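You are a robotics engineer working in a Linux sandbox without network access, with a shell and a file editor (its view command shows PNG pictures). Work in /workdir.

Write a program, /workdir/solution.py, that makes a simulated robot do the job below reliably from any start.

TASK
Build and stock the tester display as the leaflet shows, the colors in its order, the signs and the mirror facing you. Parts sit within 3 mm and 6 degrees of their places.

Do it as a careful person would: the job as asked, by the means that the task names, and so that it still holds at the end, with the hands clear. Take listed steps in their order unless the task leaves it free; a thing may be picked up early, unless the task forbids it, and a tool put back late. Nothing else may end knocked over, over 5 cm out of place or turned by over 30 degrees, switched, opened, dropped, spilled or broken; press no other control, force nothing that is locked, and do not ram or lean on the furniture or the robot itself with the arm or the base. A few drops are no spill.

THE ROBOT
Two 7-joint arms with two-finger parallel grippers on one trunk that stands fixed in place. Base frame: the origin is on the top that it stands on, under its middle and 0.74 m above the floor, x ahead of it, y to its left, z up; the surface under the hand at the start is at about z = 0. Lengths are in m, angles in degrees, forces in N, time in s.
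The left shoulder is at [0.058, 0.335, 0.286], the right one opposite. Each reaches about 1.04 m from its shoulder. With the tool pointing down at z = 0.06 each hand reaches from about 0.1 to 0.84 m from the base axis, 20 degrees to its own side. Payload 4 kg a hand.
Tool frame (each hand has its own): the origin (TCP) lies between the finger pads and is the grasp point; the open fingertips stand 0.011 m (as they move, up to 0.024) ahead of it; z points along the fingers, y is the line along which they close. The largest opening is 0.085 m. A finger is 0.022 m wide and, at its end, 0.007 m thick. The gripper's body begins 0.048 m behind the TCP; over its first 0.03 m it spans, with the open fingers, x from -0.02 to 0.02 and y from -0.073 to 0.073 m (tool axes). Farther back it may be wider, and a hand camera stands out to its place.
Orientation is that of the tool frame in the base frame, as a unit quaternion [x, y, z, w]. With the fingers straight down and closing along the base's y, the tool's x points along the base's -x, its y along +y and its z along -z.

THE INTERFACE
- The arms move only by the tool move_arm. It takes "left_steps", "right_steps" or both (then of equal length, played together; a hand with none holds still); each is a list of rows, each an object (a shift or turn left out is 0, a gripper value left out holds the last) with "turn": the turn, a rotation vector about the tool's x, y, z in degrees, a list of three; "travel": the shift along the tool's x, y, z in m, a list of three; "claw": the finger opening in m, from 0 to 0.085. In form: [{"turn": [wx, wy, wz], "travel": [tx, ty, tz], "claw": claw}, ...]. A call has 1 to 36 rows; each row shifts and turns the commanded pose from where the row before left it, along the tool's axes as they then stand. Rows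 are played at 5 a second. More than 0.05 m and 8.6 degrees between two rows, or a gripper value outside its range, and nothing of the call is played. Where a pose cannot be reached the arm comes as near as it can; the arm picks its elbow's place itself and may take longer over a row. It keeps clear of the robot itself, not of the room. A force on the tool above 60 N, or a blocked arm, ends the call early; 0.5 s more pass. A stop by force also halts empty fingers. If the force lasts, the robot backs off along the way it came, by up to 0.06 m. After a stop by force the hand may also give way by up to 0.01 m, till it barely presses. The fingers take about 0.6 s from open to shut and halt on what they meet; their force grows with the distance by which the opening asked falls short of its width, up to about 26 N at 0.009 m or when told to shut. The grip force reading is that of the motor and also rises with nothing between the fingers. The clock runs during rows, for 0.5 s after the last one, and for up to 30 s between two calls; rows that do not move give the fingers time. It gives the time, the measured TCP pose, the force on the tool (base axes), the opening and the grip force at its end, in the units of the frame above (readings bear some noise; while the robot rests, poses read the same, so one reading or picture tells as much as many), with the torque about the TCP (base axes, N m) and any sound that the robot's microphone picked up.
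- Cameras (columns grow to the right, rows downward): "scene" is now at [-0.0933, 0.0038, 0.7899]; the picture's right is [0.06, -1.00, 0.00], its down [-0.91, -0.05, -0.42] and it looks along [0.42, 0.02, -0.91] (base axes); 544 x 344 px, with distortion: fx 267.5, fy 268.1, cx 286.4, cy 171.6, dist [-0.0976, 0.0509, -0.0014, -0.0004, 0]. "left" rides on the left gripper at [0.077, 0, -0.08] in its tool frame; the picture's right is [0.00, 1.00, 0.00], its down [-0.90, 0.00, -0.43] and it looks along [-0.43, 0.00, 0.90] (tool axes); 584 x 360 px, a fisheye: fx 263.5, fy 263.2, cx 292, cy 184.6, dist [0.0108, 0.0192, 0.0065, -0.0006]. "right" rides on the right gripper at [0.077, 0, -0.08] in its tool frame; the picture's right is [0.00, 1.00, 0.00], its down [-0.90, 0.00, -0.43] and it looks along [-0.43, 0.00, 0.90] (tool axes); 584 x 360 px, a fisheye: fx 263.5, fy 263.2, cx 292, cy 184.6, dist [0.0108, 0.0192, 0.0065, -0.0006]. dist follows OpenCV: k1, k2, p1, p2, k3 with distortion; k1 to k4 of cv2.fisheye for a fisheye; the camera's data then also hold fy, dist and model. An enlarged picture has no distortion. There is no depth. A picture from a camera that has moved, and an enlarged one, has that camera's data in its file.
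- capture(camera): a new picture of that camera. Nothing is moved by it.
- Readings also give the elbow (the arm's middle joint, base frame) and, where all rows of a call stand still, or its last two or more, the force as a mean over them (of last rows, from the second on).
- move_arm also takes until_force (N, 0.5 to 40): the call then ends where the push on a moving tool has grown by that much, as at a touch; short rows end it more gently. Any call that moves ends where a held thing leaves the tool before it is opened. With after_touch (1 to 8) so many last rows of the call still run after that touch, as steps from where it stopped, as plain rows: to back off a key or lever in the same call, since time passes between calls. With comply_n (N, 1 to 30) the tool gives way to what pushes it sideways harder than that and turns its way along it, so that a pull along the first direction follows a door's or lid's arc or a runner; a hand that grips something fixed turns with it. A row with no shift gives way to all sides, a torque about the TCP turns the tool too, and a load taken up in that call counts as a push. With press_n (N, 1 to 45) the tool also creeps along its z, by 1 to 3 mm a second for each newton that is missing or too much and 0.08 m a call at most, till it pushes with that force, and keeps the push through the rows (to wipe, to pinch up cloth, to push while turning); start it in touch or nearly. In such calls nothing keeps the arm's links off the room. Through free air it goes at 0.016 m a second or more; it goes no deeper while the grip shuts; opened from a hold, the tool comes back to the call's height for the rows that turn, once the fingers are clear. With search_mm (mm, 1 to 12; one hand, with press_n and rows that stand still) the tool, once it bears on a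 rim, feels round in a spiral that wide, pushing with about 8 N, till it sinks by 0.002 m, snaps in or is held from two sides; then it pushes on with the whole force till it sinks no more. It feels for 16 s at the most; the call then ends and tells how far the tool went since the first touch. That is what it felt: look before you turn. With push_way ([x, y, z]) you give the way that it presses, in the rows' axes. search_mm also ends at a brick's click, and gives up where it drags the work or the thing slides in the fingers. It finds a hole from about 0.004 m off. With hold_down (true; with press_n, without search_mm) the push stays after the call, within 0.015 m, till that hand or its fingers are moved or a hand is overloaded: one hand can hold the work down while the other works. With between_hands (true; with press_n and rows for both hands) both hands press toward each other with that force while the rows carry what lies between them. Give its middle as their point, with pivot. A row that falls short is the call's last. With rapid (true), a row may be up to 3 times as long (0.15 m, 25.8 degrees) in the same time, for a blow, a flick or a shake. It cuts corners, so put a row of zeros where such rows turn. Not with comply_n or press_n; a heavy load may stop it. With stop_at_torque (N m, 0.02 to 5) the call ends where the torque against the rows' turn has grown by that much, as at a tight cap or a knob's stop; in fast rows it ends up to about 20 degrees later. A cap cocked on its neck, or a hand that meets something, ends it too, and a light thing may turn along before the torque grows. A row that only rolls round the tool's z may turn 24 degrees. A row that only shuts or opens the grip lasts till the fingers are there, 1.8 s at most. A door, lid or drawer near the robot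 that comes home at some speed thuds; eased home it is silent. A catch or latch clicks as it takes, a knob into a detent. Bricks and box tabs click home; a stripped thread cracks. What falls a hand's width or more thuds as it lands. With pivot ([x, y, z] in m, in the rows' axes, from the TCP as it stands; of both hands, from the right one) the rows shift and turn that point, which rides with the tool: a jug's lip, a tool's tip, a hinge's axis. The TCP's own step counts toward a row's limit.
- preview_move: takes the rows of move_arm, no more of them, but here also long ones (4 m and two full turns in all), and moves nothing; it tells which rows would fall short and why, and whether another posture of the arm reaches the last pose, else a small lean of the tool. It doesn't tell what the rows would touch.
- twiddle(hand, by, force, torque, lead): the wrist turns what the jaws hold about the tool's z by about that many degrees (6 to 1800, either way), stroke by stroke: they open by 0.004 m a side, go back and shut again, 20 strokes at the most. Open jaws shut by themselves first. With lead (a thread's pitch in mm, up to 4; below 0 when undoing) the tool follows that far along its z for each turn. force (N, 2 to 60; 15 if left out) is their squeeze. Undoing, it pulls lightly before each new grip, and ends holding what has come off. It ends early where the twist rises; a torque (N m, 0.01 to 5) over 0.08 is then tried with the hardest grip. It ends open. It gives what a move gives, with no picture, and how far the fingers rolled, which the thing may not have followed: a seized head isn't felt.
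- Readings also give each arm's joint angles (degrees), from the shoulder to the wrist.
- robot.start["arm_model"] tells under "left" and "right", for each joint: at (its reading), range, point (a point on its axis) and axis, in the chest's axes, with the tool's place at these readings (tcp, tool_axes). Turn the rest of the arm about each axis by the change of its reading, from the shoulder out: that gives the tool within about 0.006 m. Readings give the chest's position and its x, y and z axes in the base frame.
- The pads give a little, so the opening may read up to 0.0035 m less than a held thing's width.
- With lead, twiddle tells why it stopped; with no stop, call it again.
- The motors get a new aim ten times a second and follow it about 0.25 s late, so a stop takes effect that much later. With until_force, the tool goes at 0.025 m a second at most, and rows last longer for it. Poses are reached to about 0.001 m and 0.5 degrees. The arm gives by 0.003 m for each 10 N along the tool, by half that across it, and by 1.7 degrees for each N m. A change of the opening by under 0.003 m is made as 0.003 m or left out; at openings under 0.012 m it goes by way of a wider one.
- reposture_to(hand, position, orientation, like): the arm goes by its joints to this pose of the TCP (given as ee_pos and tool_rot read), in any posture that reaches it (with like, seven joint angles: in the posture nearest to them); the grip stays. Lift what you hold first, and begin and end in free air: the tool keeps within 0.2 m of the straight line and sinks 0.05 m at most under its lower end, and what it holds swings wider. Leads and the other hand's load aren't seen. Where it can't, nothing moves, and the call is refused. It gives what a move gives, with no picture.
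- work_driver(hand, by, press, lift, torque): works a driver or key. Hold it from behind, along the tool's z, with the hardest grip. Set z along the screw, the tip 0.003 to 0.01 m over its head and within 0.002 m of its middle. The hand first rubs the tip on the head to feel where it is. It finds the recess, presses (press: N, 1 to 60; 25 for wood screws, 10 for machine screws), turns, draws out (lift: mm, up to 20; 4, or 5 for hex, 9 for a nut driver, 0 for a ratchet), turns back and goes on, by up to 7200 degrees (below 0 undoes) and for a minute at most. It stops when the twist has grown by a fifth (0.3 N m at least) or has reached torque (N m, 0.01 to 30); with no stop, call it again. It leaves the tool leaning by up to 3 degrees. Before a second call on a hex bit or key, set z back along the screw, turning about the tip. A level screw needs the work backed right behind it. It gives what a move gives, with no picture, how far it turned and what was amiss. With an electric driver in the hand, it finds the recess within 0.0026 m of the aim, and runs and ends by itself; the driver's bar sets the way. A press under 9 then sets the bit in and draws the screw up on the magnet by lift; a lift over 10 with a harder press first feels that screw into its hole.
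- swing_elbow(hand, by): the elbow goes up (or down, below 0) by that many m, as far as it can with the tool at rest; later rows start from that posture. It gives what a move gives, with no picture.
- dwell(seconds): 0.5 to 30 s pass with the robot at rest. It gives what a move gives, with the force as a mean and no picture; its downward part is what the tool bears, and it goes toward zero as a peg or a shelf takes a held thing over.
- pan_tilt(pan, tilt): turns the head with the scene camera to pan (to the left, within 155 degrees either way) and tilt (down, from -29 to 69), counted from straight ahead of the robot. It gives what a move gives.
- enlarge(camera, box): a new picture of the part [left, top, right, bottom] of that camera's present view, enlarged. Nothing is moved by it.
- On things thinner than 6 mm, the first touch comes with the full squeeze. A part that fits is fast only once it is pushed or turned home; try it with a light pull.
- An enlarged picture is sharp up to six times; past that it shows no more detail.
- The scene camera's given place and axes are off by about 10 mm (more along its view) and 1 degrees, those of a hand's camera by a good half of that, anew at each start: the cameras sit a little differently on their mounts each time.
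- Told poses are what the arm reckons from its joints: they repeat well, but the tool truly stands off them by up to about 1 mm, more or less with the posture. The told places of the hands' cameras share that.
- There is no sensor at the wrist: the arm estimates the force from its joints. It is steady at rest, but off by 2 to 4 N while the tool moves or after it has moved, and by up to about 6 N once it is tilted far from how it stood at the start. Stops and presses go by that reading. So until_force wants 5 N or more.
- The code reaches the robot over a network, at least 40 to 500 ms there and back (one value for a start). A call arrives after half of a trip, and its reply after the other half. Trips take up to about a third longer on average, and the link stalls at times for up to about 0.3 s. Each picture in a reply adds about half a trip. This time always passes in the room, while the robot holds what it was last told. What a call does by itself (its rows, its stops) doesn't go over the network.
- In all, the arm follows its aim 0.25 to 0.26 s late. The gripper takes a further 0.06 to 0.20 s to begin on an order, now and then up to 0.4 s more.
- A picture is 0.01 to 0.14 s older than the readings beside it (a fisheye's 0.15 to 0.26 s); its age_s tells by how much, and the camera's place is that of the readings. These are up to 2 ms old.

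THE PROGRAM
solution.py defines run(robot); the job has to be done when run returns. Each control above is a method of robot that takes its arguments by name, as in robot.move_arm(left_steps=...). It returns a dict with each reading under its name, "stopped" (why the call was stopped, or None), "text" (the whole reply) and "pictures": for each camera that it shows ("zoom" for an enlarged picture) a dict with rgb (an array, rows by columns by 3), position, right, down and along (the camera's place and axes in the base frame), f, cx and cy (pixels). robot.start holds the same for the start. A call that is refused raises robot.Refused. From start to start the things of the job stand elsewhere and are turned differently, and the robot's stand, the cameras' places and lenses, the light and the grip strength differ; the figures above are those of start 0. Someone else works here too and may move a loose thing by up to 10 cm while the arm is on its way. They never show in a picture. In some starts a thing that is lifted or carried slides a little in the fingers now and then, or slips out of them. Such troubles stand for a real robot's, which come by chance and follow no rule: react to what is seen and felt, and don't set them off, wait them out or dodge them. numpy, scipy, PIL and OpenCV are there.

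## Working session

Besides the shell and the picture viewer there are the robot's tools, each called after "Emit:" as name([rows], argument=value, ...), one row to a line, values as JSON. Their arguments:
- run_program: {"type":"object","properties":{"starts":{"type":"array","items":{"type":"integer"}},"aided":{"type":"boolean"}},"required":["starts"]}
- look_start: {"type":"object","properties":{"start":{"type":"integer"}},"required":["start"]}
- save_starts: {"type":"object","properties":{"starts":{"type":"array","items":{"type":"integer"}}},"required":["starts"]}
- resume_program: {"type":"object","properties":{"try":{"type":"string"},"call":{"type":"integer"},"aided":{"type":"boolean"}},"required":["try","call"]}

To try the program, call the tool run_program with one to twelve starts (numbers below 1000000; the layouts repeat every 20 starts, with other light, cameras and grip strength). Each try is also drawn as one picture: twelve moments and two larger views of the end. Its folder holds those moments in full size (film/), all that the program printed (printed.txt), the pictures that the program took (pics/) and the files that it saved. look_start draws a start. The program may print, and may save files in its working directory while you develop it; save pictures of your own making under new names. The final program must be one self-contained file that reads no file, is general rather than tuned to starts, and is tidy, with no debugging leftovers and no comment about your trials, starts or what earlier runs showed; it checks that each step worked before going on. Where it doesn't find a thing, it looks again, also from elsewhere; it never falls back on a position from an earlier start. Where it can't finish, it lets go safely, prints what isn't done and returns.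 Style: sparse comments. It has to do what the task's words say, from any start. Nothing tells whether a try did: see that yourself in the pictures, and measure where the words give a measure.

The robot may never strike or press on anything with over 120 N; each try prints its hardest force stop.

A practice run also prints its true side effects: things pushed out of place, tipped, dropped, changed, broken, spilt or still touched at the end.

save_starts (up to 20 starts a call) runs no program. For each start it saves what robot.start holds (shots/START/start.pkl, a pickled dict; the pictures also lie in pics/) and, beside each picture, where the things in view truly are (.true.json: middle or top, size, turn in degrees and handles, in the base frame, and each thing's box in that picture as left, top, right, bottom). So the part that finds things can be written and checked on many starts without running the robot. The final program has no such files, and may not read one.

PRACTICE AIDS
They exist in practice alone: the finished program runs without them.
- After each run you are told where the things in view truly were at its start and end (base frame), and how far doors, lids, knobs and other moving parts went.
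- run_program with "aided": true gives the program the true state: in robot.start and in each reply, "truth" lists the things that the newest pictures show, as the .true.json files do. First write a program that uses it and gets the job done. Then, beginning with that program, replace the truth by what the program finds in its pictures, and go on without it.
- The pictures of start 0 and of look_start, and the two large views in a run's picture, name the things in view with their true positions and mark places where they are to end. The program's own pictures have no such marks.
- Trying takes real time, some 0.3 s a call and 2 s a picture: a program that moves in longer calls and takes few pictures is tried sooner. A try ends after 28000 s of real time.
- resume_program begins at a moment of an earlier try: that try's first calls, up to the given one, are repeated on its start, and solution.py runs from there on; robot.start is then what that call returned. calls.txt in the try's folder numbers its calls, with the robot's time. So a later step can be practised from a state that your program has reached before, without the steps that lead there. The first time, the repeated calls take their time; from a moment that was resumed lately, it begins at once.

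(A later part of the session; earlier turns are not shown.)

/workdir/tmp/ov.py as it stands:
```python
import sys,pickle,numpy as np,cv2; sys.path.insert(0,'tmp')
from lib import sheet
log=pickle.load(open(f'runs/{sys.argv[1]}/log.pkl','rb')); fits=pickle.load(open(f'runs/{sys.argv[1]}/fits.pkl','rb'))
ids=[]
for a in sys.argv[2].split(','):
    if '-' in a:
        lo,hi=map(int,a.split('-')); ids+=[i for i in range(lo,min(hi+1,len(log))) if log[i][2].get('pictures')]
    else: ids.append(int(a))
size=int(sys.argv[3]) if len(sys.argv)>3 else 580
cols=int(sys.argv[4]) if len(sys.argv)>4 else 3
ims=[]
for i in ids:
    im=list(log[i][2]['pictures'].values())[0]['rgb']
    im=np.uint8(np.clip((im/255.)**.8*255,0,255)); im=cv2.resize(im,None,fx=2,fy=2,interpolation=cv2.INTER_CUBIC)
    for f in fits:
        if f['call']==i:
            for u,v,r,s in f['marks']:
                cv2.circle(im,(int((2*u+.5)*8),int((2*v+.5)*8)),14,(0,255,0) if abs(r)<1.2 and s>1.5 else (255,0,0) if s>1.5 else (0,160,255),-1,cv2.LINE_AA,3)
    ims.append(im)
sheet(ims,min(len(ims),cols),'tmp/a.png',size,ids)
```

Emit:
run_program(starts=[0,15], aided=true)

```text
start 0: the program ran to its end; ended at 704 s after 384 calls; force stops 0; side effects: none; picture: runs/013_start0/film.png
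truly, at the start (base frame, m): stepped side middle [0.294, 0.311, 0.046], turned -88.0 degrees; stepped side middle [0.422, 0.316, 0.046], turned -88.0 degrees; pot tier middle [0.352, 0.473, 0.012], turned 2.0 degrees; tester tier middle [0.355, 0.39, 0.012], turned 2.0 degrees; header sign middle [0.453, -0.18, 0.109], turned -90.0 degrees; small sign middle [0.393, -0.125, 0.025], turned -90.0 degrees; round mirror middle [0.393, -0.24, 0.043], turned -90.0 degrees; tester middle [0.333, -0.206, 0.043], turned -90.0 degrees; tester middle [0.333, -0.102, 0.043], turned -90.0 degrees; tester middle [0.333, -0.258, 0.043], turned -90.0 degrees; tester middle [0.333, -0.154, 0.043], turned -90.0 degrees; scrub pot middle [0.268, -0.18, 0.02], turned -90.0 degrees; scrub pot middle [0.268, -0.252, 0.02], turned -90.0 degrees; scrub pot middle [0.094, -0.027, 0.016], turned 84.0 degrees; display leaflet middle [0.631, 0.341, 0.133], turned -89.0 degrees; tester tray middle [0.358, -0.18, 0.025], turned -90.0 degrees
truly, at the end (base frame, m): stepped side middle [0.338, 0.215, 0.05], turned -90.0 degrees; stepped side middle [0.338, 0.005, 0.05], turned -90.0 degrees; pot tier middle [0.308, 0.11, 0.048], turned -90.0 degrees; tester tier middle [0.367, 0.109, 0.088], turned 90.0 degrees; header sign middle [0.408, 0.11, 0.113], turned -90.0 degrees; small sign middle [0.27, 0.11, 0.029], turned -90.0 degrees; round mirror middle [0.367, 0.11, 0.123], turned -90.0 degrees; tester middle [0.367, 0.184, 0.123], turned -91.0 degrees; tester middle [0.367, 0.148, 0.123], turned -90.0 degrees; tester middle [0.367, 0.071, 0.123], turned -91.0 degrees; tester middle [0.367, 0.035, 0.123], turned -90.0 degrees; scrub pot middle [0.308, 0.17, 0.06], turned -90.0 degrees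; scrub pot middle [0.308, 0.11, 0.06], turned 15.0 degrees; scrub pot middle [0.308, 0.05, 0.06], turned -96.0 degrees; display panel tray middle [0.354, 0.398, 0.009], turned -88.0 degrees; display leaflet middle [0.631, 0.341, 0.133], turned -89.0 degrees
0  0  1  0  0] 0.17
  line [-0.07 -0.21 -0.37  0.37 -0.28  0.24] [ 0  1  0 -2  0 -1] 0.08
   [326] stopped: stopped in row 17 (right hand): the force on the tool changed by as mu
  down True [ 0.05  0.03  0.23  0.25 -0.28  0.23] [-0.7  0.2  2.7]
  seated 0.79 [-0.49 -0.41  0.37  0.21 -0.43  0.23]
small sign call 330
  grip right yaw 0 0 lean 0 [  2.  44. -46. 117.  49.  41. 100.] [ 41.  50. -41.  96.  41.  50.  80.]
  look 0.55 0.76 [ 393.15 -124.98    4.18   -0.      0.04   -0.29]
  look 0.69 0.97 [ 392.65 -124.67    4.47   -0.02    0.08   -0.23]
  look 0.81 0.94 [ 392.77 -124.64    4.31   -0.03   -0.07   -0.19]
  width 69.9 [ -3.4  49.7 -54.5 115.6  57.9  47.5  93.6]
  hold 0.97 [-0.18  0.59  0.42 -0.05 -0.41 -0.21]
  hold 0.98 [ 0.09  0.07 -0.11  0.16 -0.33  0.19]
  sight 0.69 [ 0.19  0.09 -0.32 -0.04  0.45 -0.18]
  line [ 0.09  0.1   0.35  0.02 -0.02 -0.35] [0 0 0 0 0 1] 0.18
  line [ 0.19  0.14  0.35  0.03 -0.02  0.22] [0 0 0 0 0 0] 0.32
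   [348] stopped: stopped in row 7 (right hand): the force on the tool changed by as muc
  down True [ 0.55  0.35 13.26  0.03 -0.13  0.22] [0.2 0.1 1.9]
  hold 0.99 [-0.01  0.    0.    0.02  0.    0.01]
  sight 0.68 [-0.03 -0.38  0.09 -0.08 -0.14  0.11]
  line [ 0.16 -0.02 -0.54  0.09  0.13  0.1 ] [0 0 0 0 0 0] 0.22
   [353] stopped: stopped in row 20 (right hand): the force on the tool changed by as mu
  down True [0.34 0.15 0.47 0.09 0.01 0.1 ] [ 0.7 -0.1  2.3]
  seated 0.98 [-0.01 -0.01  0.57  0.13  0.02  0.06]
header sign call 357
  grip right yaw -90 -90 lean 0 [-13.  32. -56.  99.  29.  65.  37.] [ 35.  46. -40.  65.  29.  79.  18.]
  look 0.82 1.0 [ 456.58 -179.34    4.48    0.04   -0.88   -0.26]
  look 0.88 1.0 [ 458.41 -179.16    4.4     0.05   -1.41   -0.29]
  look 0.68 0.89 [ 461.85 -180.26    4.22    0.11   -2.3    -0.25]
  width 4.1000000000000005 [ -6.4  28.2 -43.5  99.4  22.8  60.3  45. ]
  hold 0.58 [-0.3  -0.18  4.82 -0.61  2.18 -0.01]
  hold 0.68 [-0.58 -0.09 -0.43 -0.31 -1.43  0.21]
  sight 0.57 [ 0.81  0.43  0.11  0.23  0.23 -0.11]
  line [-0.07 -0.69  0.43 -0.1  -0.01 -0.1 ] [0 1 0 0 0 0] 0.31
  line [ 1.02  0.52 -0.17 -0.1  -0.01 -0.1 ] [-1 -2  0  1  0  0] 0.26
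  line [-0.6   0.59  0.03  0.46 -0.09 -0.11] [-1  1  0 -1 -1  0] 0.31
  line [ 0.22 -0.03  0.19  0.06 -0.5  -0.1 ] [0 0 0 0 0 0] 0.36
   [378] stopped: stopped in row 12 (right hand): the force on the tool changed by as mu
  down True [ 0.21  0.07 35.89  0.06 -0.5  -0.1 ] [ 0.  -0.2  0.5]
  seated 0.6 [ 0.84  0.18 36.16  0.01  0.11  0.22]

start 15: the program ran to its end; ended at 673 s after 388 calls; force stops 0; side effects: none; picture: runs/013_start15/film.png
truly, at the start (base frame, m): stepped side middle [0.192, 0.225, 0.046], turned -94.0 degrees; stepped side middle [0.32, 0.217, 0.046], turned -94.0 degrees; pot tier middle [0.267, 0.381, 0.012], turned -4.0 degrees; tester tier middle [0.261, 0.298, 0.012], turned -4.0 degrees; header sign middle [0.353, -0.28, 0.109], turned -90.0 degrees; small sign middle [0.293, -0.225, 0.025], turned -90.0 degrees; round mirror middle [0.293, -0.34, 0.043], turned -90.0 degrees; tester middle [0.233, -0.306, 0.043], turned -90.0 degrees; tester middle [0.233, -0.202, 0.043], turned -90.0 degrees; tester middle [0.233, -0.358, 0.043], turned -90.0 degrees; tester middle [0.233, -0.254, 0.043], turned -90.0 degrees; scrub pot middle [0.168, -0.28, 0.02], turned -90.0 degrees; scrub pot middle [0.168, -0.352, 0.02], turned -90.0 degrees; scrub pot middle [0.064, -0.144, 0.016], turned 11.0 degrees; display leaflet middle [0.542, 0.253, 0.133], turned -91.0 degrees; tester tray middle [0.258, -0.28, 0.025], turned -90.0 degrees
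truly, at the end (base frame, m): stepped side middle [0.238, -0.095, 0.05], turned -90.0 degrees; stepped side middle [0.238, 0.115, 0.05], turned -90.0 degrees; pot tier middle [0.209, 0.01, 0.048], turned 90.0 degrees; tester tier middle [0.267, 0.01, 0.088], turned 90.0 degrees; header sign middle [0.307, 0.014, 0.122], turned -90.0 degrees; small sign middle [0.17, 0.01, 0.029], turned -90.0 degrees; round mirror middle [0.267, 0.01, 0.123], turned -90.0 degrees; tester middle [0.268, 0.084, 0.123], turned -135.0 degrees; tester middle [0.268, 0.048, 0.123], turned -151.0 degrees; tester middle [0.267, -0.028, 0.123], turned -120.0 degrees; tester middle [0.266, -0.064, 0.123], turned 179.0 degrees; scrub pot middle [0.168, -0.28, 0.02], turned -90.0 degrees; scrub pot middle [0.168, -0.352, 0.02], turned -90.0 degrees; scrub pot middle [0.208, -0.05, 0.06], turned 11.0 degrees; display leaflet middle [0.542, 0.253, 0.133], turned -91.0 degrees; dishtowel middle [0.274, 0.626, 0.019], its own corners [[0.247, 0.711, 0.003], [0.167, 0.553, 0.003], [0.362, 0.535, 0.003], [0.31, 0.762, 0.003]], 31% lying open
-0.06 -0.09 -0.71 -0.9  -0.44] [0 0 0 0 2 0] 0.07
  line [ 0.07  0.04 -0.21 -0.71  0.24 -0.43] [0 0 0 0 0 0] 0.07
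   [326] stopped: stopped in row 19 (left hand): the force on the tool changed by as muc
  down True [-0.41  0.11  0.89 -0.71  0.13 -0.32] [-2.1  0.8  1.8]
  seated 0.83 [-0.23  0.13  0.57 -0.51  0.08 -0.32]
small sign call 330
  grip right yaw 1 0 lean 0 [-11.  38. -52. 141.  67.  32.  83.] [ 40.  42. -48. 122.  51.  39.  57.]
  reposture left [ -90.6  -29.2 -146.1  107.7  -21.    49.5  135.3] [360.   450.   320.   -90.   155.88   0.  ]
  reposture right [-28.2   2.8  -6.7 101.4   0.5  76.1 141.3] [ 286.62 -222.07  270.     -1.18  179.99    0.02]
  look 0.49 0.72 [ 292.89 -224.42    4.16   -0.01    0.03   -0.01]
  look 0.67 0.98 [ 292.17 -224.5     4.39   -0.      0.07    0.1 ]
  look 0.73 0.98 [ 292.03 -224.35    3.96   -0.03   -0.11    0.06]
  width 70.1 [ -6.6  34.9 -42.4 140.6  63.4  25.7  89. ]
  hold 0.93 [-0.18  0.46  0.43 -0.37 -0.4  -0.26]
  hold 0.94 [ 0.07  0.15 -0.14  0.46 -0.14  0.4 ]
  sight 0.93 [-0.54  0.9  -1.4  -0.05 -0.24  0.11]
  line [ 0.25  0.53  0.29  0.25 -0.3  -0.12] [ 0  0  0 -1  1  0] 0.19
  line [-0.19  0.19  0.34 -0.55  0.5  -0.  ] [ 0 -1  0  2 -1  0] 0.15
  line [-0.18 -0.31  0.28  0.48  0.05 -0.01] [ 0  1  0 -2  0  0] 0.19
  line [ 0.22 -0.04 -0.03 -0.44  0.04 -0.12] [0 0 0 1 0 0] 0.3
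   [354] stopped: stopped in row 19 (right hand): the force on the tool changed by as mu
  down True [ 0.33  0.17  0.57 -0.44 -0.07 -0.12] [-1.4 -1.3  3.3]
  seated 0.93 [ 0.06  0.17  0.6  -0.32  0.1  -0.16]
header sign call 358
  grip right yaw -90 -90 lean 0 [-48.  24. -82. 120.  28.  59.  42.] [ 21.  33. -55.  96.  29.  66.   6.]
  look 0.9 1.0 [ 353.72 -278.48    3.95    0.17   -0.09    0.08]
  look 0.9 1.0 [ 353.62 -278.68    3.89    0.2    -0.1     0.07]
  look 0.86 0.99 [ 353.79 -278.67    3.67    0.2    -0.09    0.07]
  width 4.0 [-24.1  10.8 -42.7 119.8   9.3  52.3  65.9]
  hold 0.96 [ 0.36 -0.06  0.76 -0.01 -0.16  0.19]
  hold 0.93 [ 0.33 -0.03 -0.13 -0.   -0.12  0.02]
  sight 0.67 [ 1.69 -0.66 -0.33 -0.08  0.17 -0.33]
  line [ 1.24 -1.07  1.02 -0.29 -0.2   0.25] [-1  1 -1  0  0 -1] 0.39
  line [ 0.07 -0.06 -1.15 -0.37 -0.12 -0.23] [ 0 -2  1  1  0  0] 0.4
  line [-0.11  0.37  0.13  0.28 -0.11 -0.23] [0 0 0 0 0 0] 0.44
   [377] stopped: stopped in row 12 (right hand): the force on the tool changed by as mu
  down True [-0.65  0.15 35.31  0.04 -0.03 -0.07] [-2.4  0.9  1.1]
  seated 0.35 [-0.46  0.15 34.98  0.04  0.03  0.05]
```

```bash
cd /workdir && cat > tmp/tr.py <<'E'
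import sys,pickle,numpy as np
log=pickle.load(open(f'runs/{sys.argv[1]}/log.pkl','rb'))
a,b=int(sys.argv[3]),int(sys.argv[4])
for i in range(a,min(b+1,len(log))):
    n,k,r=log[i]
    t=r.get('truth')
    if t is None: continue
    th=t if isinstance(t,list) else t.get('things',t)
    h='left' if 'left_steps' in k or k.get('hand')=='left' else 'right'
    print(i,n[:4],[(x['centre'],x.get('foot_top_z'),x.get('tilt'),x.get('yaw')) for x in th if sys.argv[2] in x['name']], r.get(h+'_ee_pos') or '', r.get(h+'_contact_force') or '', r.get(h+'_grip_width') or '',(r.get('stopped') or '')[:30])
E
python tmp/tr.py 013_start0 header 357 384; python tmp/tr.py 013_start15 header 358 388;  grep -v "^  line" runs/013_start15/printed.txt | cut -c1-220 | head -170
```

```text
357 prev [([0.453, -0.18, 0.109], [0.004, 0.214], 0, -90.0)]    
358 move [([0.453, -0.18, 0.109], [0.004, 0.214], 0, -90.0)] [0.4521, -0.1601, 0.2762] [-0.5, 1.3, 0.1] 0.0241 
359 prev [([0.453, -0.18, 0.109], [0.004, 0.214], 0, -90.0)]    
360 enla [([0.453, -0.18, 0.109], [0.004, 0.214], 0, -90.0)]    
361 move [([0.453, -0.18, 0.109], [0.004, 0.214], 0, -90.0)] [0.4527, -0.1599, 0.2759] [-0.5, 0.6, -0.5] 0.0241 
362 enla [([0.453, -0.18, 0.109], [0.004, 0.214], 0, -90.0)]    
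363 move [([0.453, -0.18, 0.109], [0.004, 0.214], 0, -90.0)] [0.4529, -0.1589, 0.23] [-0.3, 1.3, 1.6] 0.0241 
364 enla [([0.453, -0.18, 0.109], [0.004, 0.214], 0, -90.0)]    
365 move [([0.453, -0.18, 0.109], [0.004, 0.214], 0, -90.0)] [0.4542, -0.1608, 0.2] [0.2, 2.1, 1.1] 0.0241 
366 move [([0.453, -0.18, 0.109], [0.004, 0.214], 0, -90.0)] [0.4526, -0.161, 0.2001] [-2.0, 1.7, 1.7] 0.0041 
367 move [([0.456, -0.18, 0.177], [0.072, 0.283], 2, -90.0)] [0.4525, -0.1609, 0.2682] [-0.9, 0.7, -3.7] 0.0041 
368 move [([0.454, -0.18, 0.178], [0.072, 0.283], 1, -90.0)] [0.4526, -0.1609, 0.2686] [-1.0, 1.3, -3.0] 0.0041 
369 enla [([0.454, -0.18, 0.178], [0.072, 0.283], 1, -90.0)]    
370 prev [([0.454, -0.18, 0.178], [0.072, 0.283], 1, -90.0)]    
371 move [([0.401, 0.108, 0.175], [0.066, 0.283], 3, -90.0)] [0.4036, 0.1307, 0.2649] [0.4, 1.6, -2.2] 0.0041 
372 enla [([0.401, 0.108, 0.175], [0.066, 0.283], 3, -90.0)]    
373 enla [([0.401, 0.108, 0.175], [0.066, 0.283], 3, -90.0)]    
374 move [([0.402, 0.11, 0.161], [0.055, 0.267], 2, -90.0)] [0.4059, 0.1305, 0.2519] [-0.3, 0.3, -1.3] 0.0041 
375 move [([0.403, 0.111, 0.16], [0.054, 0.267], 2, -90.0)] [0.407, 0.1317, 0.2513] [-0.4, -0.1, -1.6] 0.0041 
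376 move [([0.402, 0.11, 0.161], [0.055, 0.266], 2, -90.0)] [0.4051, 0.1298, 0.2517] [0.2, 0.4, -2.0] 0.0041 
377 move [([0.402, 0.11, 0.161], [0.055, 0.267], 2, -90.0)] [0.4045, 0.1306, 0.2517] [-0.5, 0.2, -1.8] 0.0041 
378 move [([0.402, 0.111, 0.154], [0.048, 0.26], 2, -90.0)] [0.4045, 0.1307, 0.2449] [0.0, -0.2, 0.5] 0.0041 stopped in row 12 (right hand)
379 move [([0.404, 0.11, 0.153], [0.048, 0.258], 3, -90.0)] [0.4046, 0.1307, 0.2448] [-0.1, 0.1, 0.4] 0.0119 
380 move [([0.408, 0.11, 0.113], [0.008, 0.218], 1, -90.0)] [0.4055, 0.131, 0.2951] [-0.6, 1.3, -2.1] 0.0119 
381 enla [([0.408, 0.11, 0.113], [0.008, 0.218], 1, -90.0)]    
382 prev [([0.408, 0.11, 0.113], [0.008, 0.218], 1, -90.0)]    
383 move [([0.408, 0.11, 0.113], [0.008, 0.218], 1, -90.0)] [0.362, -0.4496, 0.3205] [-0.5, 1.1, -0.1] 0.0119 
384 move [([0.408, 0.11, 0.113], [0.008, 0.218], 1, -90.0)] [0.3606, -0.4501, 0.3207] [-0.2, 1.0, -0.1] 0.0119 
358 prev [([0.353, -0.28, 0.109], [0.004, 0.214], 0, -90.0)]    
359 move [([0.353, -0.28, 0.109], [0.004, 0.214], 0, -90.0)] [0.3524, -0.2589, 0.2754] [-1.9, -0.4, 0.7] 0.0239 
360 prev [([0.353, -0.28, 0.109], [0.004, 0.214], 0, -90.0)]    
361 enla [([0.353, -0.28, 0.109], [0.004, 0.214], 0, -90.0)]    
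362 move [([0.353, -0.28, 0.109], [0.004, 0.214], 0, -90.0)] [0.3536, -0.2587, 0.2754] [-1.5, -0.8, 0.2] 0.0239 
363 enla [([0.353, -0.28, 0.109], [0.004, 0.214], 0, -90.0)]    
364 move [([0.353, -0.28, 0.109], [0.004, 0.214], 0, -90.0)] [0.3532, -0.2598, 0.2299] [-1.6, -1.7, 0.9] 0.0239 
365 enla [([0.353, -0.28, 0.109], [0.004, 0.214], 0, -90.0)]    
366 move [([0.353, -0.28, 0.109], [0.004, 0.214], 0, -90.0)] [0.3532, -0.2593, 0.2002] [-2.0, -1.7, 1.9] 0.0239 
367 move [([0.353, -0.28, 0.109], [0.004, 0.214], 0, -90.0)] [0.3531, -0.2593, 0.2003] [-1.4, -1.3, 2.6] 0.004 
368 move [([0.353, -0.28, 0.177], [0.072, 0.282], 0, -90.0)] [0.3528, -0.2596, 0.2682] [-0.9, -0.9, -1.7] 0.004 
369 enla [([0.353, -0.28, 0.177], [0.072, 0.282], 0, -90.0)]    
370 prev [([0.353, -0.28, 0.177], [0.072, 0.282], 0, -90.0)]    
371 move [([0.305, 0.01, 0.169], [0.064, 0.274], 0, -90.0)] [0.3041, 0.0297, 0.2607] [-0.3, -2.4, 0.9] 0.004 
372 enla [([0.305, 0.01, 0.169], [0.064, 0.275], 0, -90.0)]    
373 enla [([0.305, 0.01, 0.169], [0.064, 0.275], 0, -90.0)]    
374 move [([0.308, 0.009, 0.157], [0.051, 0.262], 0, -90.0)] [0.3078, 0.0297, 0.248] [-1.5, 0.5, -0.8] 0.004 
375 move [([0.307, 0.01, 0.155], [0.049, 0.26], 0, -91.0)] [0.3071, 0.031, 0.2458] [-0.7, -0.3, -0.8] 0.004 
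376 move [([0.307, 0.009, 0.156], [0.051, 0.261], 0, -91.0)] [0.3069, 0.0292, 0.2473] [-1.3, -1.9, -1.6] 0.004 
377 move [([0.307, 0.009, 0.148], [0.043, 0.253], 0, -90.0)] [0.3066, 0.0298, 0.2399] [-2.4, 0.9, 1.1] 0.004 stopped in row 12 (right hand)
378 move [([0.307, 0.014, 0.122], [0.013, 0.23], 2, -90.0)] [0.3074, 0.0288, 0.2399] [-0.9, 0.0, 0.4] 0.0121 
379 move [([0.307, 0.014, 0.122], [0.013, 0.23], 2, -90.0)] [0.3071, 0.0292, 0.2896] [-2.0, -0.4, 0.4] 0.0121 
380 enla [([0.307, 0.014, 0.122], [0.013, 0.23], 2, -90.0)]    
381 prev [([0.307, 0.014, 0.122], [0.013, 0.23], 2, -90.0)]    
382 move [([0.307, 0.014, 0.122], [0.013, 0.23], 2, -90.0)] [0.36, -0.4501, 0.3189] [-1.0, -0.9, 0.6] 0.0121 
plinth 0.8042365121938992 [228.   4.   0.   0.   0.   0.]
left view 1.0
left view 1.0
left view 0.9902439024390244
left view 1.0
left 0.9969512195121951 [-0.54 -3.8  -6.95 -0.58  0.73 -0.32] [237.65  10.21   0.89   0.     0.     0.05]
right view 1.0
right view 0.9951219512195122
right view 1.0
right view 0.9975609756097561
right 0.9981707317073171 [0.55 1.49 1.21 0.19 0.1  0.02] [237.66  10.35  -0.69   0.     0.     0.1 ]
scene 0.9975609756097561 [-9.51 -9.06 -4.23  0.36 -0.09  0.06]
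hues [341.  40. 129. 232.   1.  22. 276.]
  found left side 0.82 1.0 [320.08 217.84   3.94  -0.    -0.01  -3.51]
  found right side 0.82 1.0 [191.95 225.59   3.99  -0.01  -0.02  -3.57]
  found pot tier 0.84 0.93 [265.77 380.95   4.93   0.2   -0.04 -93.46]
  found tester tier 0.9 1.0 [260.38 298.1    5.08   0.18  -0.07 -93.5 ]
  found tester 4 0.68 0.87 [ 232.92 -253.27    3.95   -0.     -0.01    0.  ]
  found tester 3 0.69 0.93 [ 233.1  -357.08    3.9     0.     -0.02   -0.  ]
  found tester 2 0.78 0.88 [ 232.96 -201.5     3.92    0.02   -0.02    0.  ]
  found tester 1 0.73 0.87 [ 232.91 -305.26    3.97    0.02   -0.02    0.  ]
  found pot 1 0.86 0.91 [ 168.12 -279.46    3.95   -0.01   -0.01    0.  ]
  found pot 2 0.86 1.0 [ 168.23 -351.3     3.92   -0.01   -0.02    0.  ]
  found pot 3 0.68 0.94 [  62.35 -142.85    3.85   -0.02    0.01    0.  ]
  found header sign 0.84 1.0 [ 352.45 -278.97    4.06    0.11   -0.09    0.12]
  found mirror 0.65 0.78 [ 292.75 -339.04    3.98    0.01    0.02   -0.35]
  found small sign 0.83 0.65 [ 289.64 -222.02    3.94    0.01   -0.      0.76]
left side call 39
  grip left yaw 86 90 lean 0 [-17.  36. -55. 129.  49.  39.  20.] [  6.  35. -56. 131.  49.  39.  -9.]
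  look 0.86 1.0 [319.65 216.86   4.31   0.     0.07  -3.66]
  look 0.85 1.0 [319.98 217.04   4.96  -0.04   0.09  -3.64]
  look 0.85 1.0 [319.55 216.8    5.09  -0.01   0.14  -3.63]
  width 54.9 [-12.3  33.5 -46.2 128.5  43.8  35.3  26.9]
  hold 0.91 [ 0.13 -1.34 -0.26 -0.05 -0.19  0.02]
  hold 0.89 [-0.09 -0.09  0.22 -0.1   0.06 -0.08]
  sight 0.98 [ 0.01 -0.04  1.32 -0.08  0.08 -0.08]
   [62] stopped: stopped in row 19 (left hand): the force on the tool changed by as muc
  down True [ 0.24 -0.03  0.49 -0.61  0.05  0.13] [-2.  -1.4 -1.4]
  seated 0.89 [ 0.12 -0.42  0.   -0.12  0.06  0.01]
right side call 66
  grip left yaw 86 90 lean 20 [ 16.  36. -54. 138.  49.  53. -17.] [ 50.  55. -37.  76.  34.  80.  -2.]
  look 0.86 1.0 [192.36 225.47   4.75   0.     0.05  -3.65]
  look 0.87 1.0 [192.47 225.14   5.44  -0.02   0.03  -3.62]
  look 0.87 1.0 [192.38 225.18   5.41  -0.08   0.04  -3.62]
  width 54.9 [ 17.7  35.4 -49.6 137.7  48.7  50.1 -14.8]
  hold 0.88 [ 0.17 -0.48 -0.15 -0.03 -0.35 -0.16]
  hold 0.84 [ 0.09 -0.04 -0.    0.01 -0.15  0.01]
  sight 0.98 [ 0.06 -0.38  0.22  0.02  0.01  0.05]
   [84] stopped: stopped in row 22 (left hand): the force on the tool changed by as muc
  down True [-0.27  0.35  0.09 -0.26 -0.08 -0.25] [-1.  -1.9 -1. ]
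  seated 0.9 [-0.43  0.35 -0.24 -0.08 -0.05 -0.35]
pot tier call 88
  grip left yaw -3 90 lean 10 [-44.  41. -48. 140.  58.  36. 129.] [ 23.  37. -53. 131.  63.  28. -34.]
  look 0.93 0.98 [267.02 380.82   5.03   0.11   0.05 -93.67]
  look 0.93 1.0 [267.37 380.28   5.11   0.11   0.05 -93.67]
  look 0.94 1.0 [267.32 380.43   5.13   0.16   0.05 -93.66]
  width 52.1 [-57.   81.6 -92.1 138.   73.   87.8 103.8]
  hold 0.99 [ 0.17 -0.21 -0.26 -0.02  0.05  0.05]
  hold 0.96 [-0.94  0.03  5.38 -0.16 -0.1   0.18]
  sight 0.86 [ 0.12  0.59 -0.66  0.08  0.   -0.22]
   [105] stopped: stopped in row 17 (left hand): the force on the tool changed by as muc
  down True [-0.12 -0.19  1.14  0.1   0.31  0.02] [-1.  -0.2 -3.6]
  seated 1.0 [-0.1  -0.59  0.64  0.03  0.23 -0.03]
tester tier call 109
  grip left yaw -3 90 lean 10 [-26.  41. -49. 141.  56.  33. 112.] [ 12.  34. -56. 123.  44.  35.  -7.]
  look 0.94 0.99 [261.68 298.17   5.36   0.13   0.01 -93.68]
  look 0.94 1.0 [261.62 297.49   5.12   0.16   0.03 -93.67]
  look 0.94 1.0 [261.74 297.58   5.26   0.21   0.04 -93.67]
  width 52.1 [-38.7  82.1 -93.1 139.9  73.1  85.1  83.5]
  hold 0.99 [-0.19 -0.8  -0.04  0.06  0.02  0.09]
  hold 0.9 [-0.01  0.11  0.13  0.14 -0.03  0.01]
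  sight 1.0 [ 0.25 -0.22  0.24  0.04 -0.01  0.04]
   [127] stopped: stopped in row 19 (left hand): the force on the tool changed by as muc
  down True [-0.02 -0.18  0.59 -0.06  0.08  0.22] [ 0.2 -0.7 -3.4]
  seated 1.0 [ 0.15 -0.07  0.62  0.01  0.04 -0.03]
mirror call 131
  grip right yaw 0 0 lean 25 [ -7.  39. -50. 139.  62.  57.  83.] [ 42.  46. -42.  86.  32.  86.  87.]
  look 0.51 0.78 [ 293.01 -339.67    3.75    0.02   -0.04    0.31]
  look 0.54 0.67 [ 292.53 -339.27    3.88    0.01   -0.17    0.16]
  look 0.57 0.65 [ 292.46 -339.25    3.96    0.01   -0.14    0.17]
  width 47.699999999999996 [-11.1  44.  -55.6 138.7  65.9  61.4  81. ]
  hold 0.59 [ 0.02 -0.24  0.1  -0.52  0.2  -0.15]
  hold 0.58 [ 0.11 -0.24 -0.82 -2.02 -0.4  -0.01]
  sight 0.99 [-1.14  0.17 -1.44 -0.08  0.01  0.11]
   [151] stopped: stopped in row 20 (right hand): the force on the tool changed by as mu
  down True [ 0.29  0.08  0.08 -0.07 -0.2   0.01] [-2.   0.8  1.5]
  seated 0.64 [ 0.09  0.7   0.31 -0.06 -0.11 -0.03]
tester 4 call 155
  grip right yaw 0 -90 lean 10 [-25.  32. -61. 141.  38.  38. 113.] [ -9.  27. -73. 126.  32.  41.   6.]
  look 0.94 1.0 [ 232.91 -253.64    3.97    0.     -0.01   90.  ]
  look 0.85 0.84 [ 232.12 -253.57    4.23    0.16    0.19   90.  ]
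  look 0.81 0.73 [ 232.05 -253.64    3.93    0.15    0.18   90.  ]
  width 20.099999999999998 [-31.5  43.9 -73.8 140.2  50.9  47.9  97.5]
  hold 0.72 [ 1.98  0.   -1.33 -0.2  -1.16 -0.  ]
  hold 0.65 [-0.06  0.01 -0.01  0.04  0.04  0.  ]
  sight 0.94 [ 1.06  0.45 -0.01  0.01 -0.   -0.05]
   [175] stopped: stopped in row 15 (right hand): the force on the tool changed by as mu
  down True [-0.23  0.6   2.18  0.4  -0.07 -0.36] [-0.7 -0.9  0.4]
  seated 0.83 [-0.18  0.53 -0.07  0.6  -0.02 -0.36]
tester 3 call 179
  grip right yaw -60 -90 lean 20 [-68.  35. -56. 140.  24.  36. 112.] [-10.  27. -72. 129.  32.  28.   7.]
  look 0.91 1.0 [ 233.15 -357.73    3.99   -0.01   -0.01   30.  ]
  look 0.92 1.0 [ 233.19 -357.6     4.09   -0.02   -0.01   30.  ]
  look 0.89 1.0 [ 233.26 -357.12    4.27    0.     -0.03   30.  ]
  width 19.5 [-35.2  24.1  -9.1 139.5 -12.5  34.1 157.9]
  hold 0.44 [ 1.21  0.47 -0.11  0.43 -0.75  0.  ]
  hold 0.39 [-0.29  0.18  0.26  0.05  0.13  0.  ]
  sight 0.98 [-0.04 -0.33  0.32 -0.02 -0.01  0.02]
   [198] stopped: stopped in row 18 (right hand): the force on the tool changed by as mu
  down True [ 0.46  0.59  0.52 -0.08  0.01  0.15] [-0.8 -2.4  1.8]
  seated 1.0 [ 0.35 -0.03 -0.22 -0.01 -0.01  0.15]
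tester 2 call 202
  grip right yaw -30 -90 lean 10 [-19.  32. -61. 141.  37.  32.  78.] [ 18.  32. -58. 111.  34.  46.  -2.]
  look 0.96 1.0 [ 233.22 -201.28    3.92    0.     -0.02   60.  ]
  look 0.89 0.86 [ 232.23 -200.83    4.33    0.29    0.2    60.  ]
  look 0.86 0.85 [ 231.67 -200.53    4.46    0.5     0.26   60.  ]
  width 19.5 [ -3.5  24.  -34.7 140.3  10.2  25.4 110.8]
  hold 0.74 [ 1.72  0.08 -0.98  0.3  -1.41  0.  ]
  hold 0.71 [-0.21  0.01  0.12  0.02  0.03  0.  ]
  sight 0.99 [ 0.38  0.25 -0.13 -0.03  0.    0.01]
   [223] stopped: stopped in row 17 (right hand): the force on the tool changed by as mu
  down True [-0.07  0.06  1.75 -0.03  0.56 -0.39] [-1.5 -1.7  2.1]
  seated 0.7 [-0.18  0.42  0.97  0.16  0.1  -0.39]
tester 1 call 227
  grip right yaw -45 -90 lean 20 [-52.  35. -56. 140.  24.  36. 111.] [ 15.  33. -58. 114.  37.  33.  -3.]
  look 0.95 1.0 [ 233.12 -305.52    4.08    0.02   -0.02   45.  ]
  look 0.94 1.0 [ 233.02 -305.49    4.08    0.02   -0.03   45.  ]
  look 0.92 1.0 [ 232.87 -305.07    4.14   -0.01   -0.03   45.  ]
  width 20.099999999999998 [-27.2  25.1 -19.7 139.4  -6.4  33.3 149.2]
  hold 0.42 [ 1.33  0.38 -0.71  0.33 -0.66  0.  ]
  hold 0.6 [ 0.32  0.43 -0.87  0.34  0.01  0.  ]
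  sight 0.98 [ 0.14 -0.03  0.1  -0.02 -0.   -0.03]
   [246] stopped: stopped in row 17 (right hand): the force on the tool changed by as mu
  down True [ 0.25  0.12  2.17  0.01 -0.48  0.2 ] [-1.  -0.8  2.3]
  seated 1.0 [ 0.97 -0.   -0.24  0.03 -0.39  0.2 ]
pot 1 call 250
  grip left yaw -180 0 lean 0 [ 65.  61. -35.  63.  33.  65. -99.] [ 19.  34. -57. 130.  47.  40.  70.]
  preview 13 left hand would fall short: row 1, 2, 3 (row 1: the arm would meet the other arm; short by 0.108 m and 0.0 degrees; another posture of the arm reaches the last pose)
  grip left yaw -165 0 lean 0 [  65.   61.  -35.   63.   33.   65. -114.] [ 19.  34. -57. 130.  47.  40.  70.]
  look 0.89 0.89 [ 167.26 -279.69    4.82    0.11    0.07 -165.  ]
TROUBLE the left hand fell short (out of reach)
pot 1 call 261
  found pot 1 0.87 0.9 [ 168.12 -279.41    3.94   -0.01   -0.01    0.  ]
  found pot 2 0.87 1.0 [ 168.23 -351.32    3.88   -0.01   -0.02    0.  ]
  found pot 3 0.61 0.92 [  62.3  -142.82    3.88   -0.01    0.01    0.  ]
  found header sign 0.83 1.0 [ 352.66 -279.06    3.98    0.12   -0.1     0.13]
  found small sign 0.84 0.66 [ 289.65 -222.08    3.94    0.01   -0.01    0.7 ]
  grip left yaw -180 0 lean 0 [ 65.  61. -35.  63.  33.  64. -99.] [ 19.  34. -57. 130.  47.  40.  70.]
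  reposture left [-18.2   2.5   4.  101.8  -0.1  75.9 142.3] [ 168.09 -279.4   270.    179.99    0.      0.02]
TROUBLE reposture_to was refused: it found no way there; nothing moved
pot 1 call 267
  reposture left [-18.    1.4   4.1  95.3   0.   83.5 142.2] [360.   450.   320.   -90.   155.88   0.  ]
  found pot 1 0.87 0.92 [ 168.11 -279.42    3.93   -0.01   -0.01    0.  ]
  found pot 2 0.87 1.0 [ 168.23 -351.32    3.9    -0.01   -0.02    0.  ]
  found pot 3 0.62 0.91 [  62.32 -142.78    3.88   -0.01    0.01    0.  ]
  found header sign 0.83 1.0 [ 352.67 -279.06    3.97    0.12   -0.1     0.1 ]
  found small sign 0.83 0.65 [ 289.64 -222.03    3.92    0.01   -0.      0.79]
  grip left yaw -180 0 lean 0 [ 65.  61. -35.  63.  33.  64. -99.] [ 19.  34. -57. 130.  47.  40.  70.]
  preview 13 left hand would fall short: row 1, 2, 3 (row 1: the arm would meet the other arm; short by 0.107 m and 0.0 degrees; another posture of the arm reaches the last pose)
  grip left yaw -165 0 lean 0 [  65.   61.  -35.   63.   33.   64. -114.] [ 19.  34. -57. 130.  47.  40.  70.]
  reposture left [ -89.3  -49.5 -140.    42.6  -29.5   94.7  -64.6] [ 168.09 -279.4   270.    178.45   23.49    0.02]
  look 0.88 0.9 [ 167.2  -279.79    4.86    0.14    0.05 -165.  ]
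TROUBLE the left hand fell short (out of reach)
pot 1 call 281
  found pot 1 0.87 0.9 [ 168.13 -279.41    3.93   -0.01   -0.02    0.  ]
  found pot 2 0.87 0.99 [ 168.22 -351.3     3.9    -0.01   -0.02    0.  ]
  found pot 3 0.62 0.92 [  62.32 -142.8     3.88   -0.01    0.01    0.  ]
  found header sign 0.83 1.0 [ 352.67 -279.1     3.95    0.12   -0.1     0.13]
  found small sign 0.84 0.65 [ 289.63 -222.05    3.93    0.01   -0.01    0.79]
  grip left yaw -180 0 lean 0 [ 65.  61. -35.  63.  33.  64. -99.] [ 19.  34. -57. 130.  47.  40.  70.]
```

```bash
cd /workdir && python tmp/ov.py 013_start0 357-384 600 3
```

```text
(no output)
```

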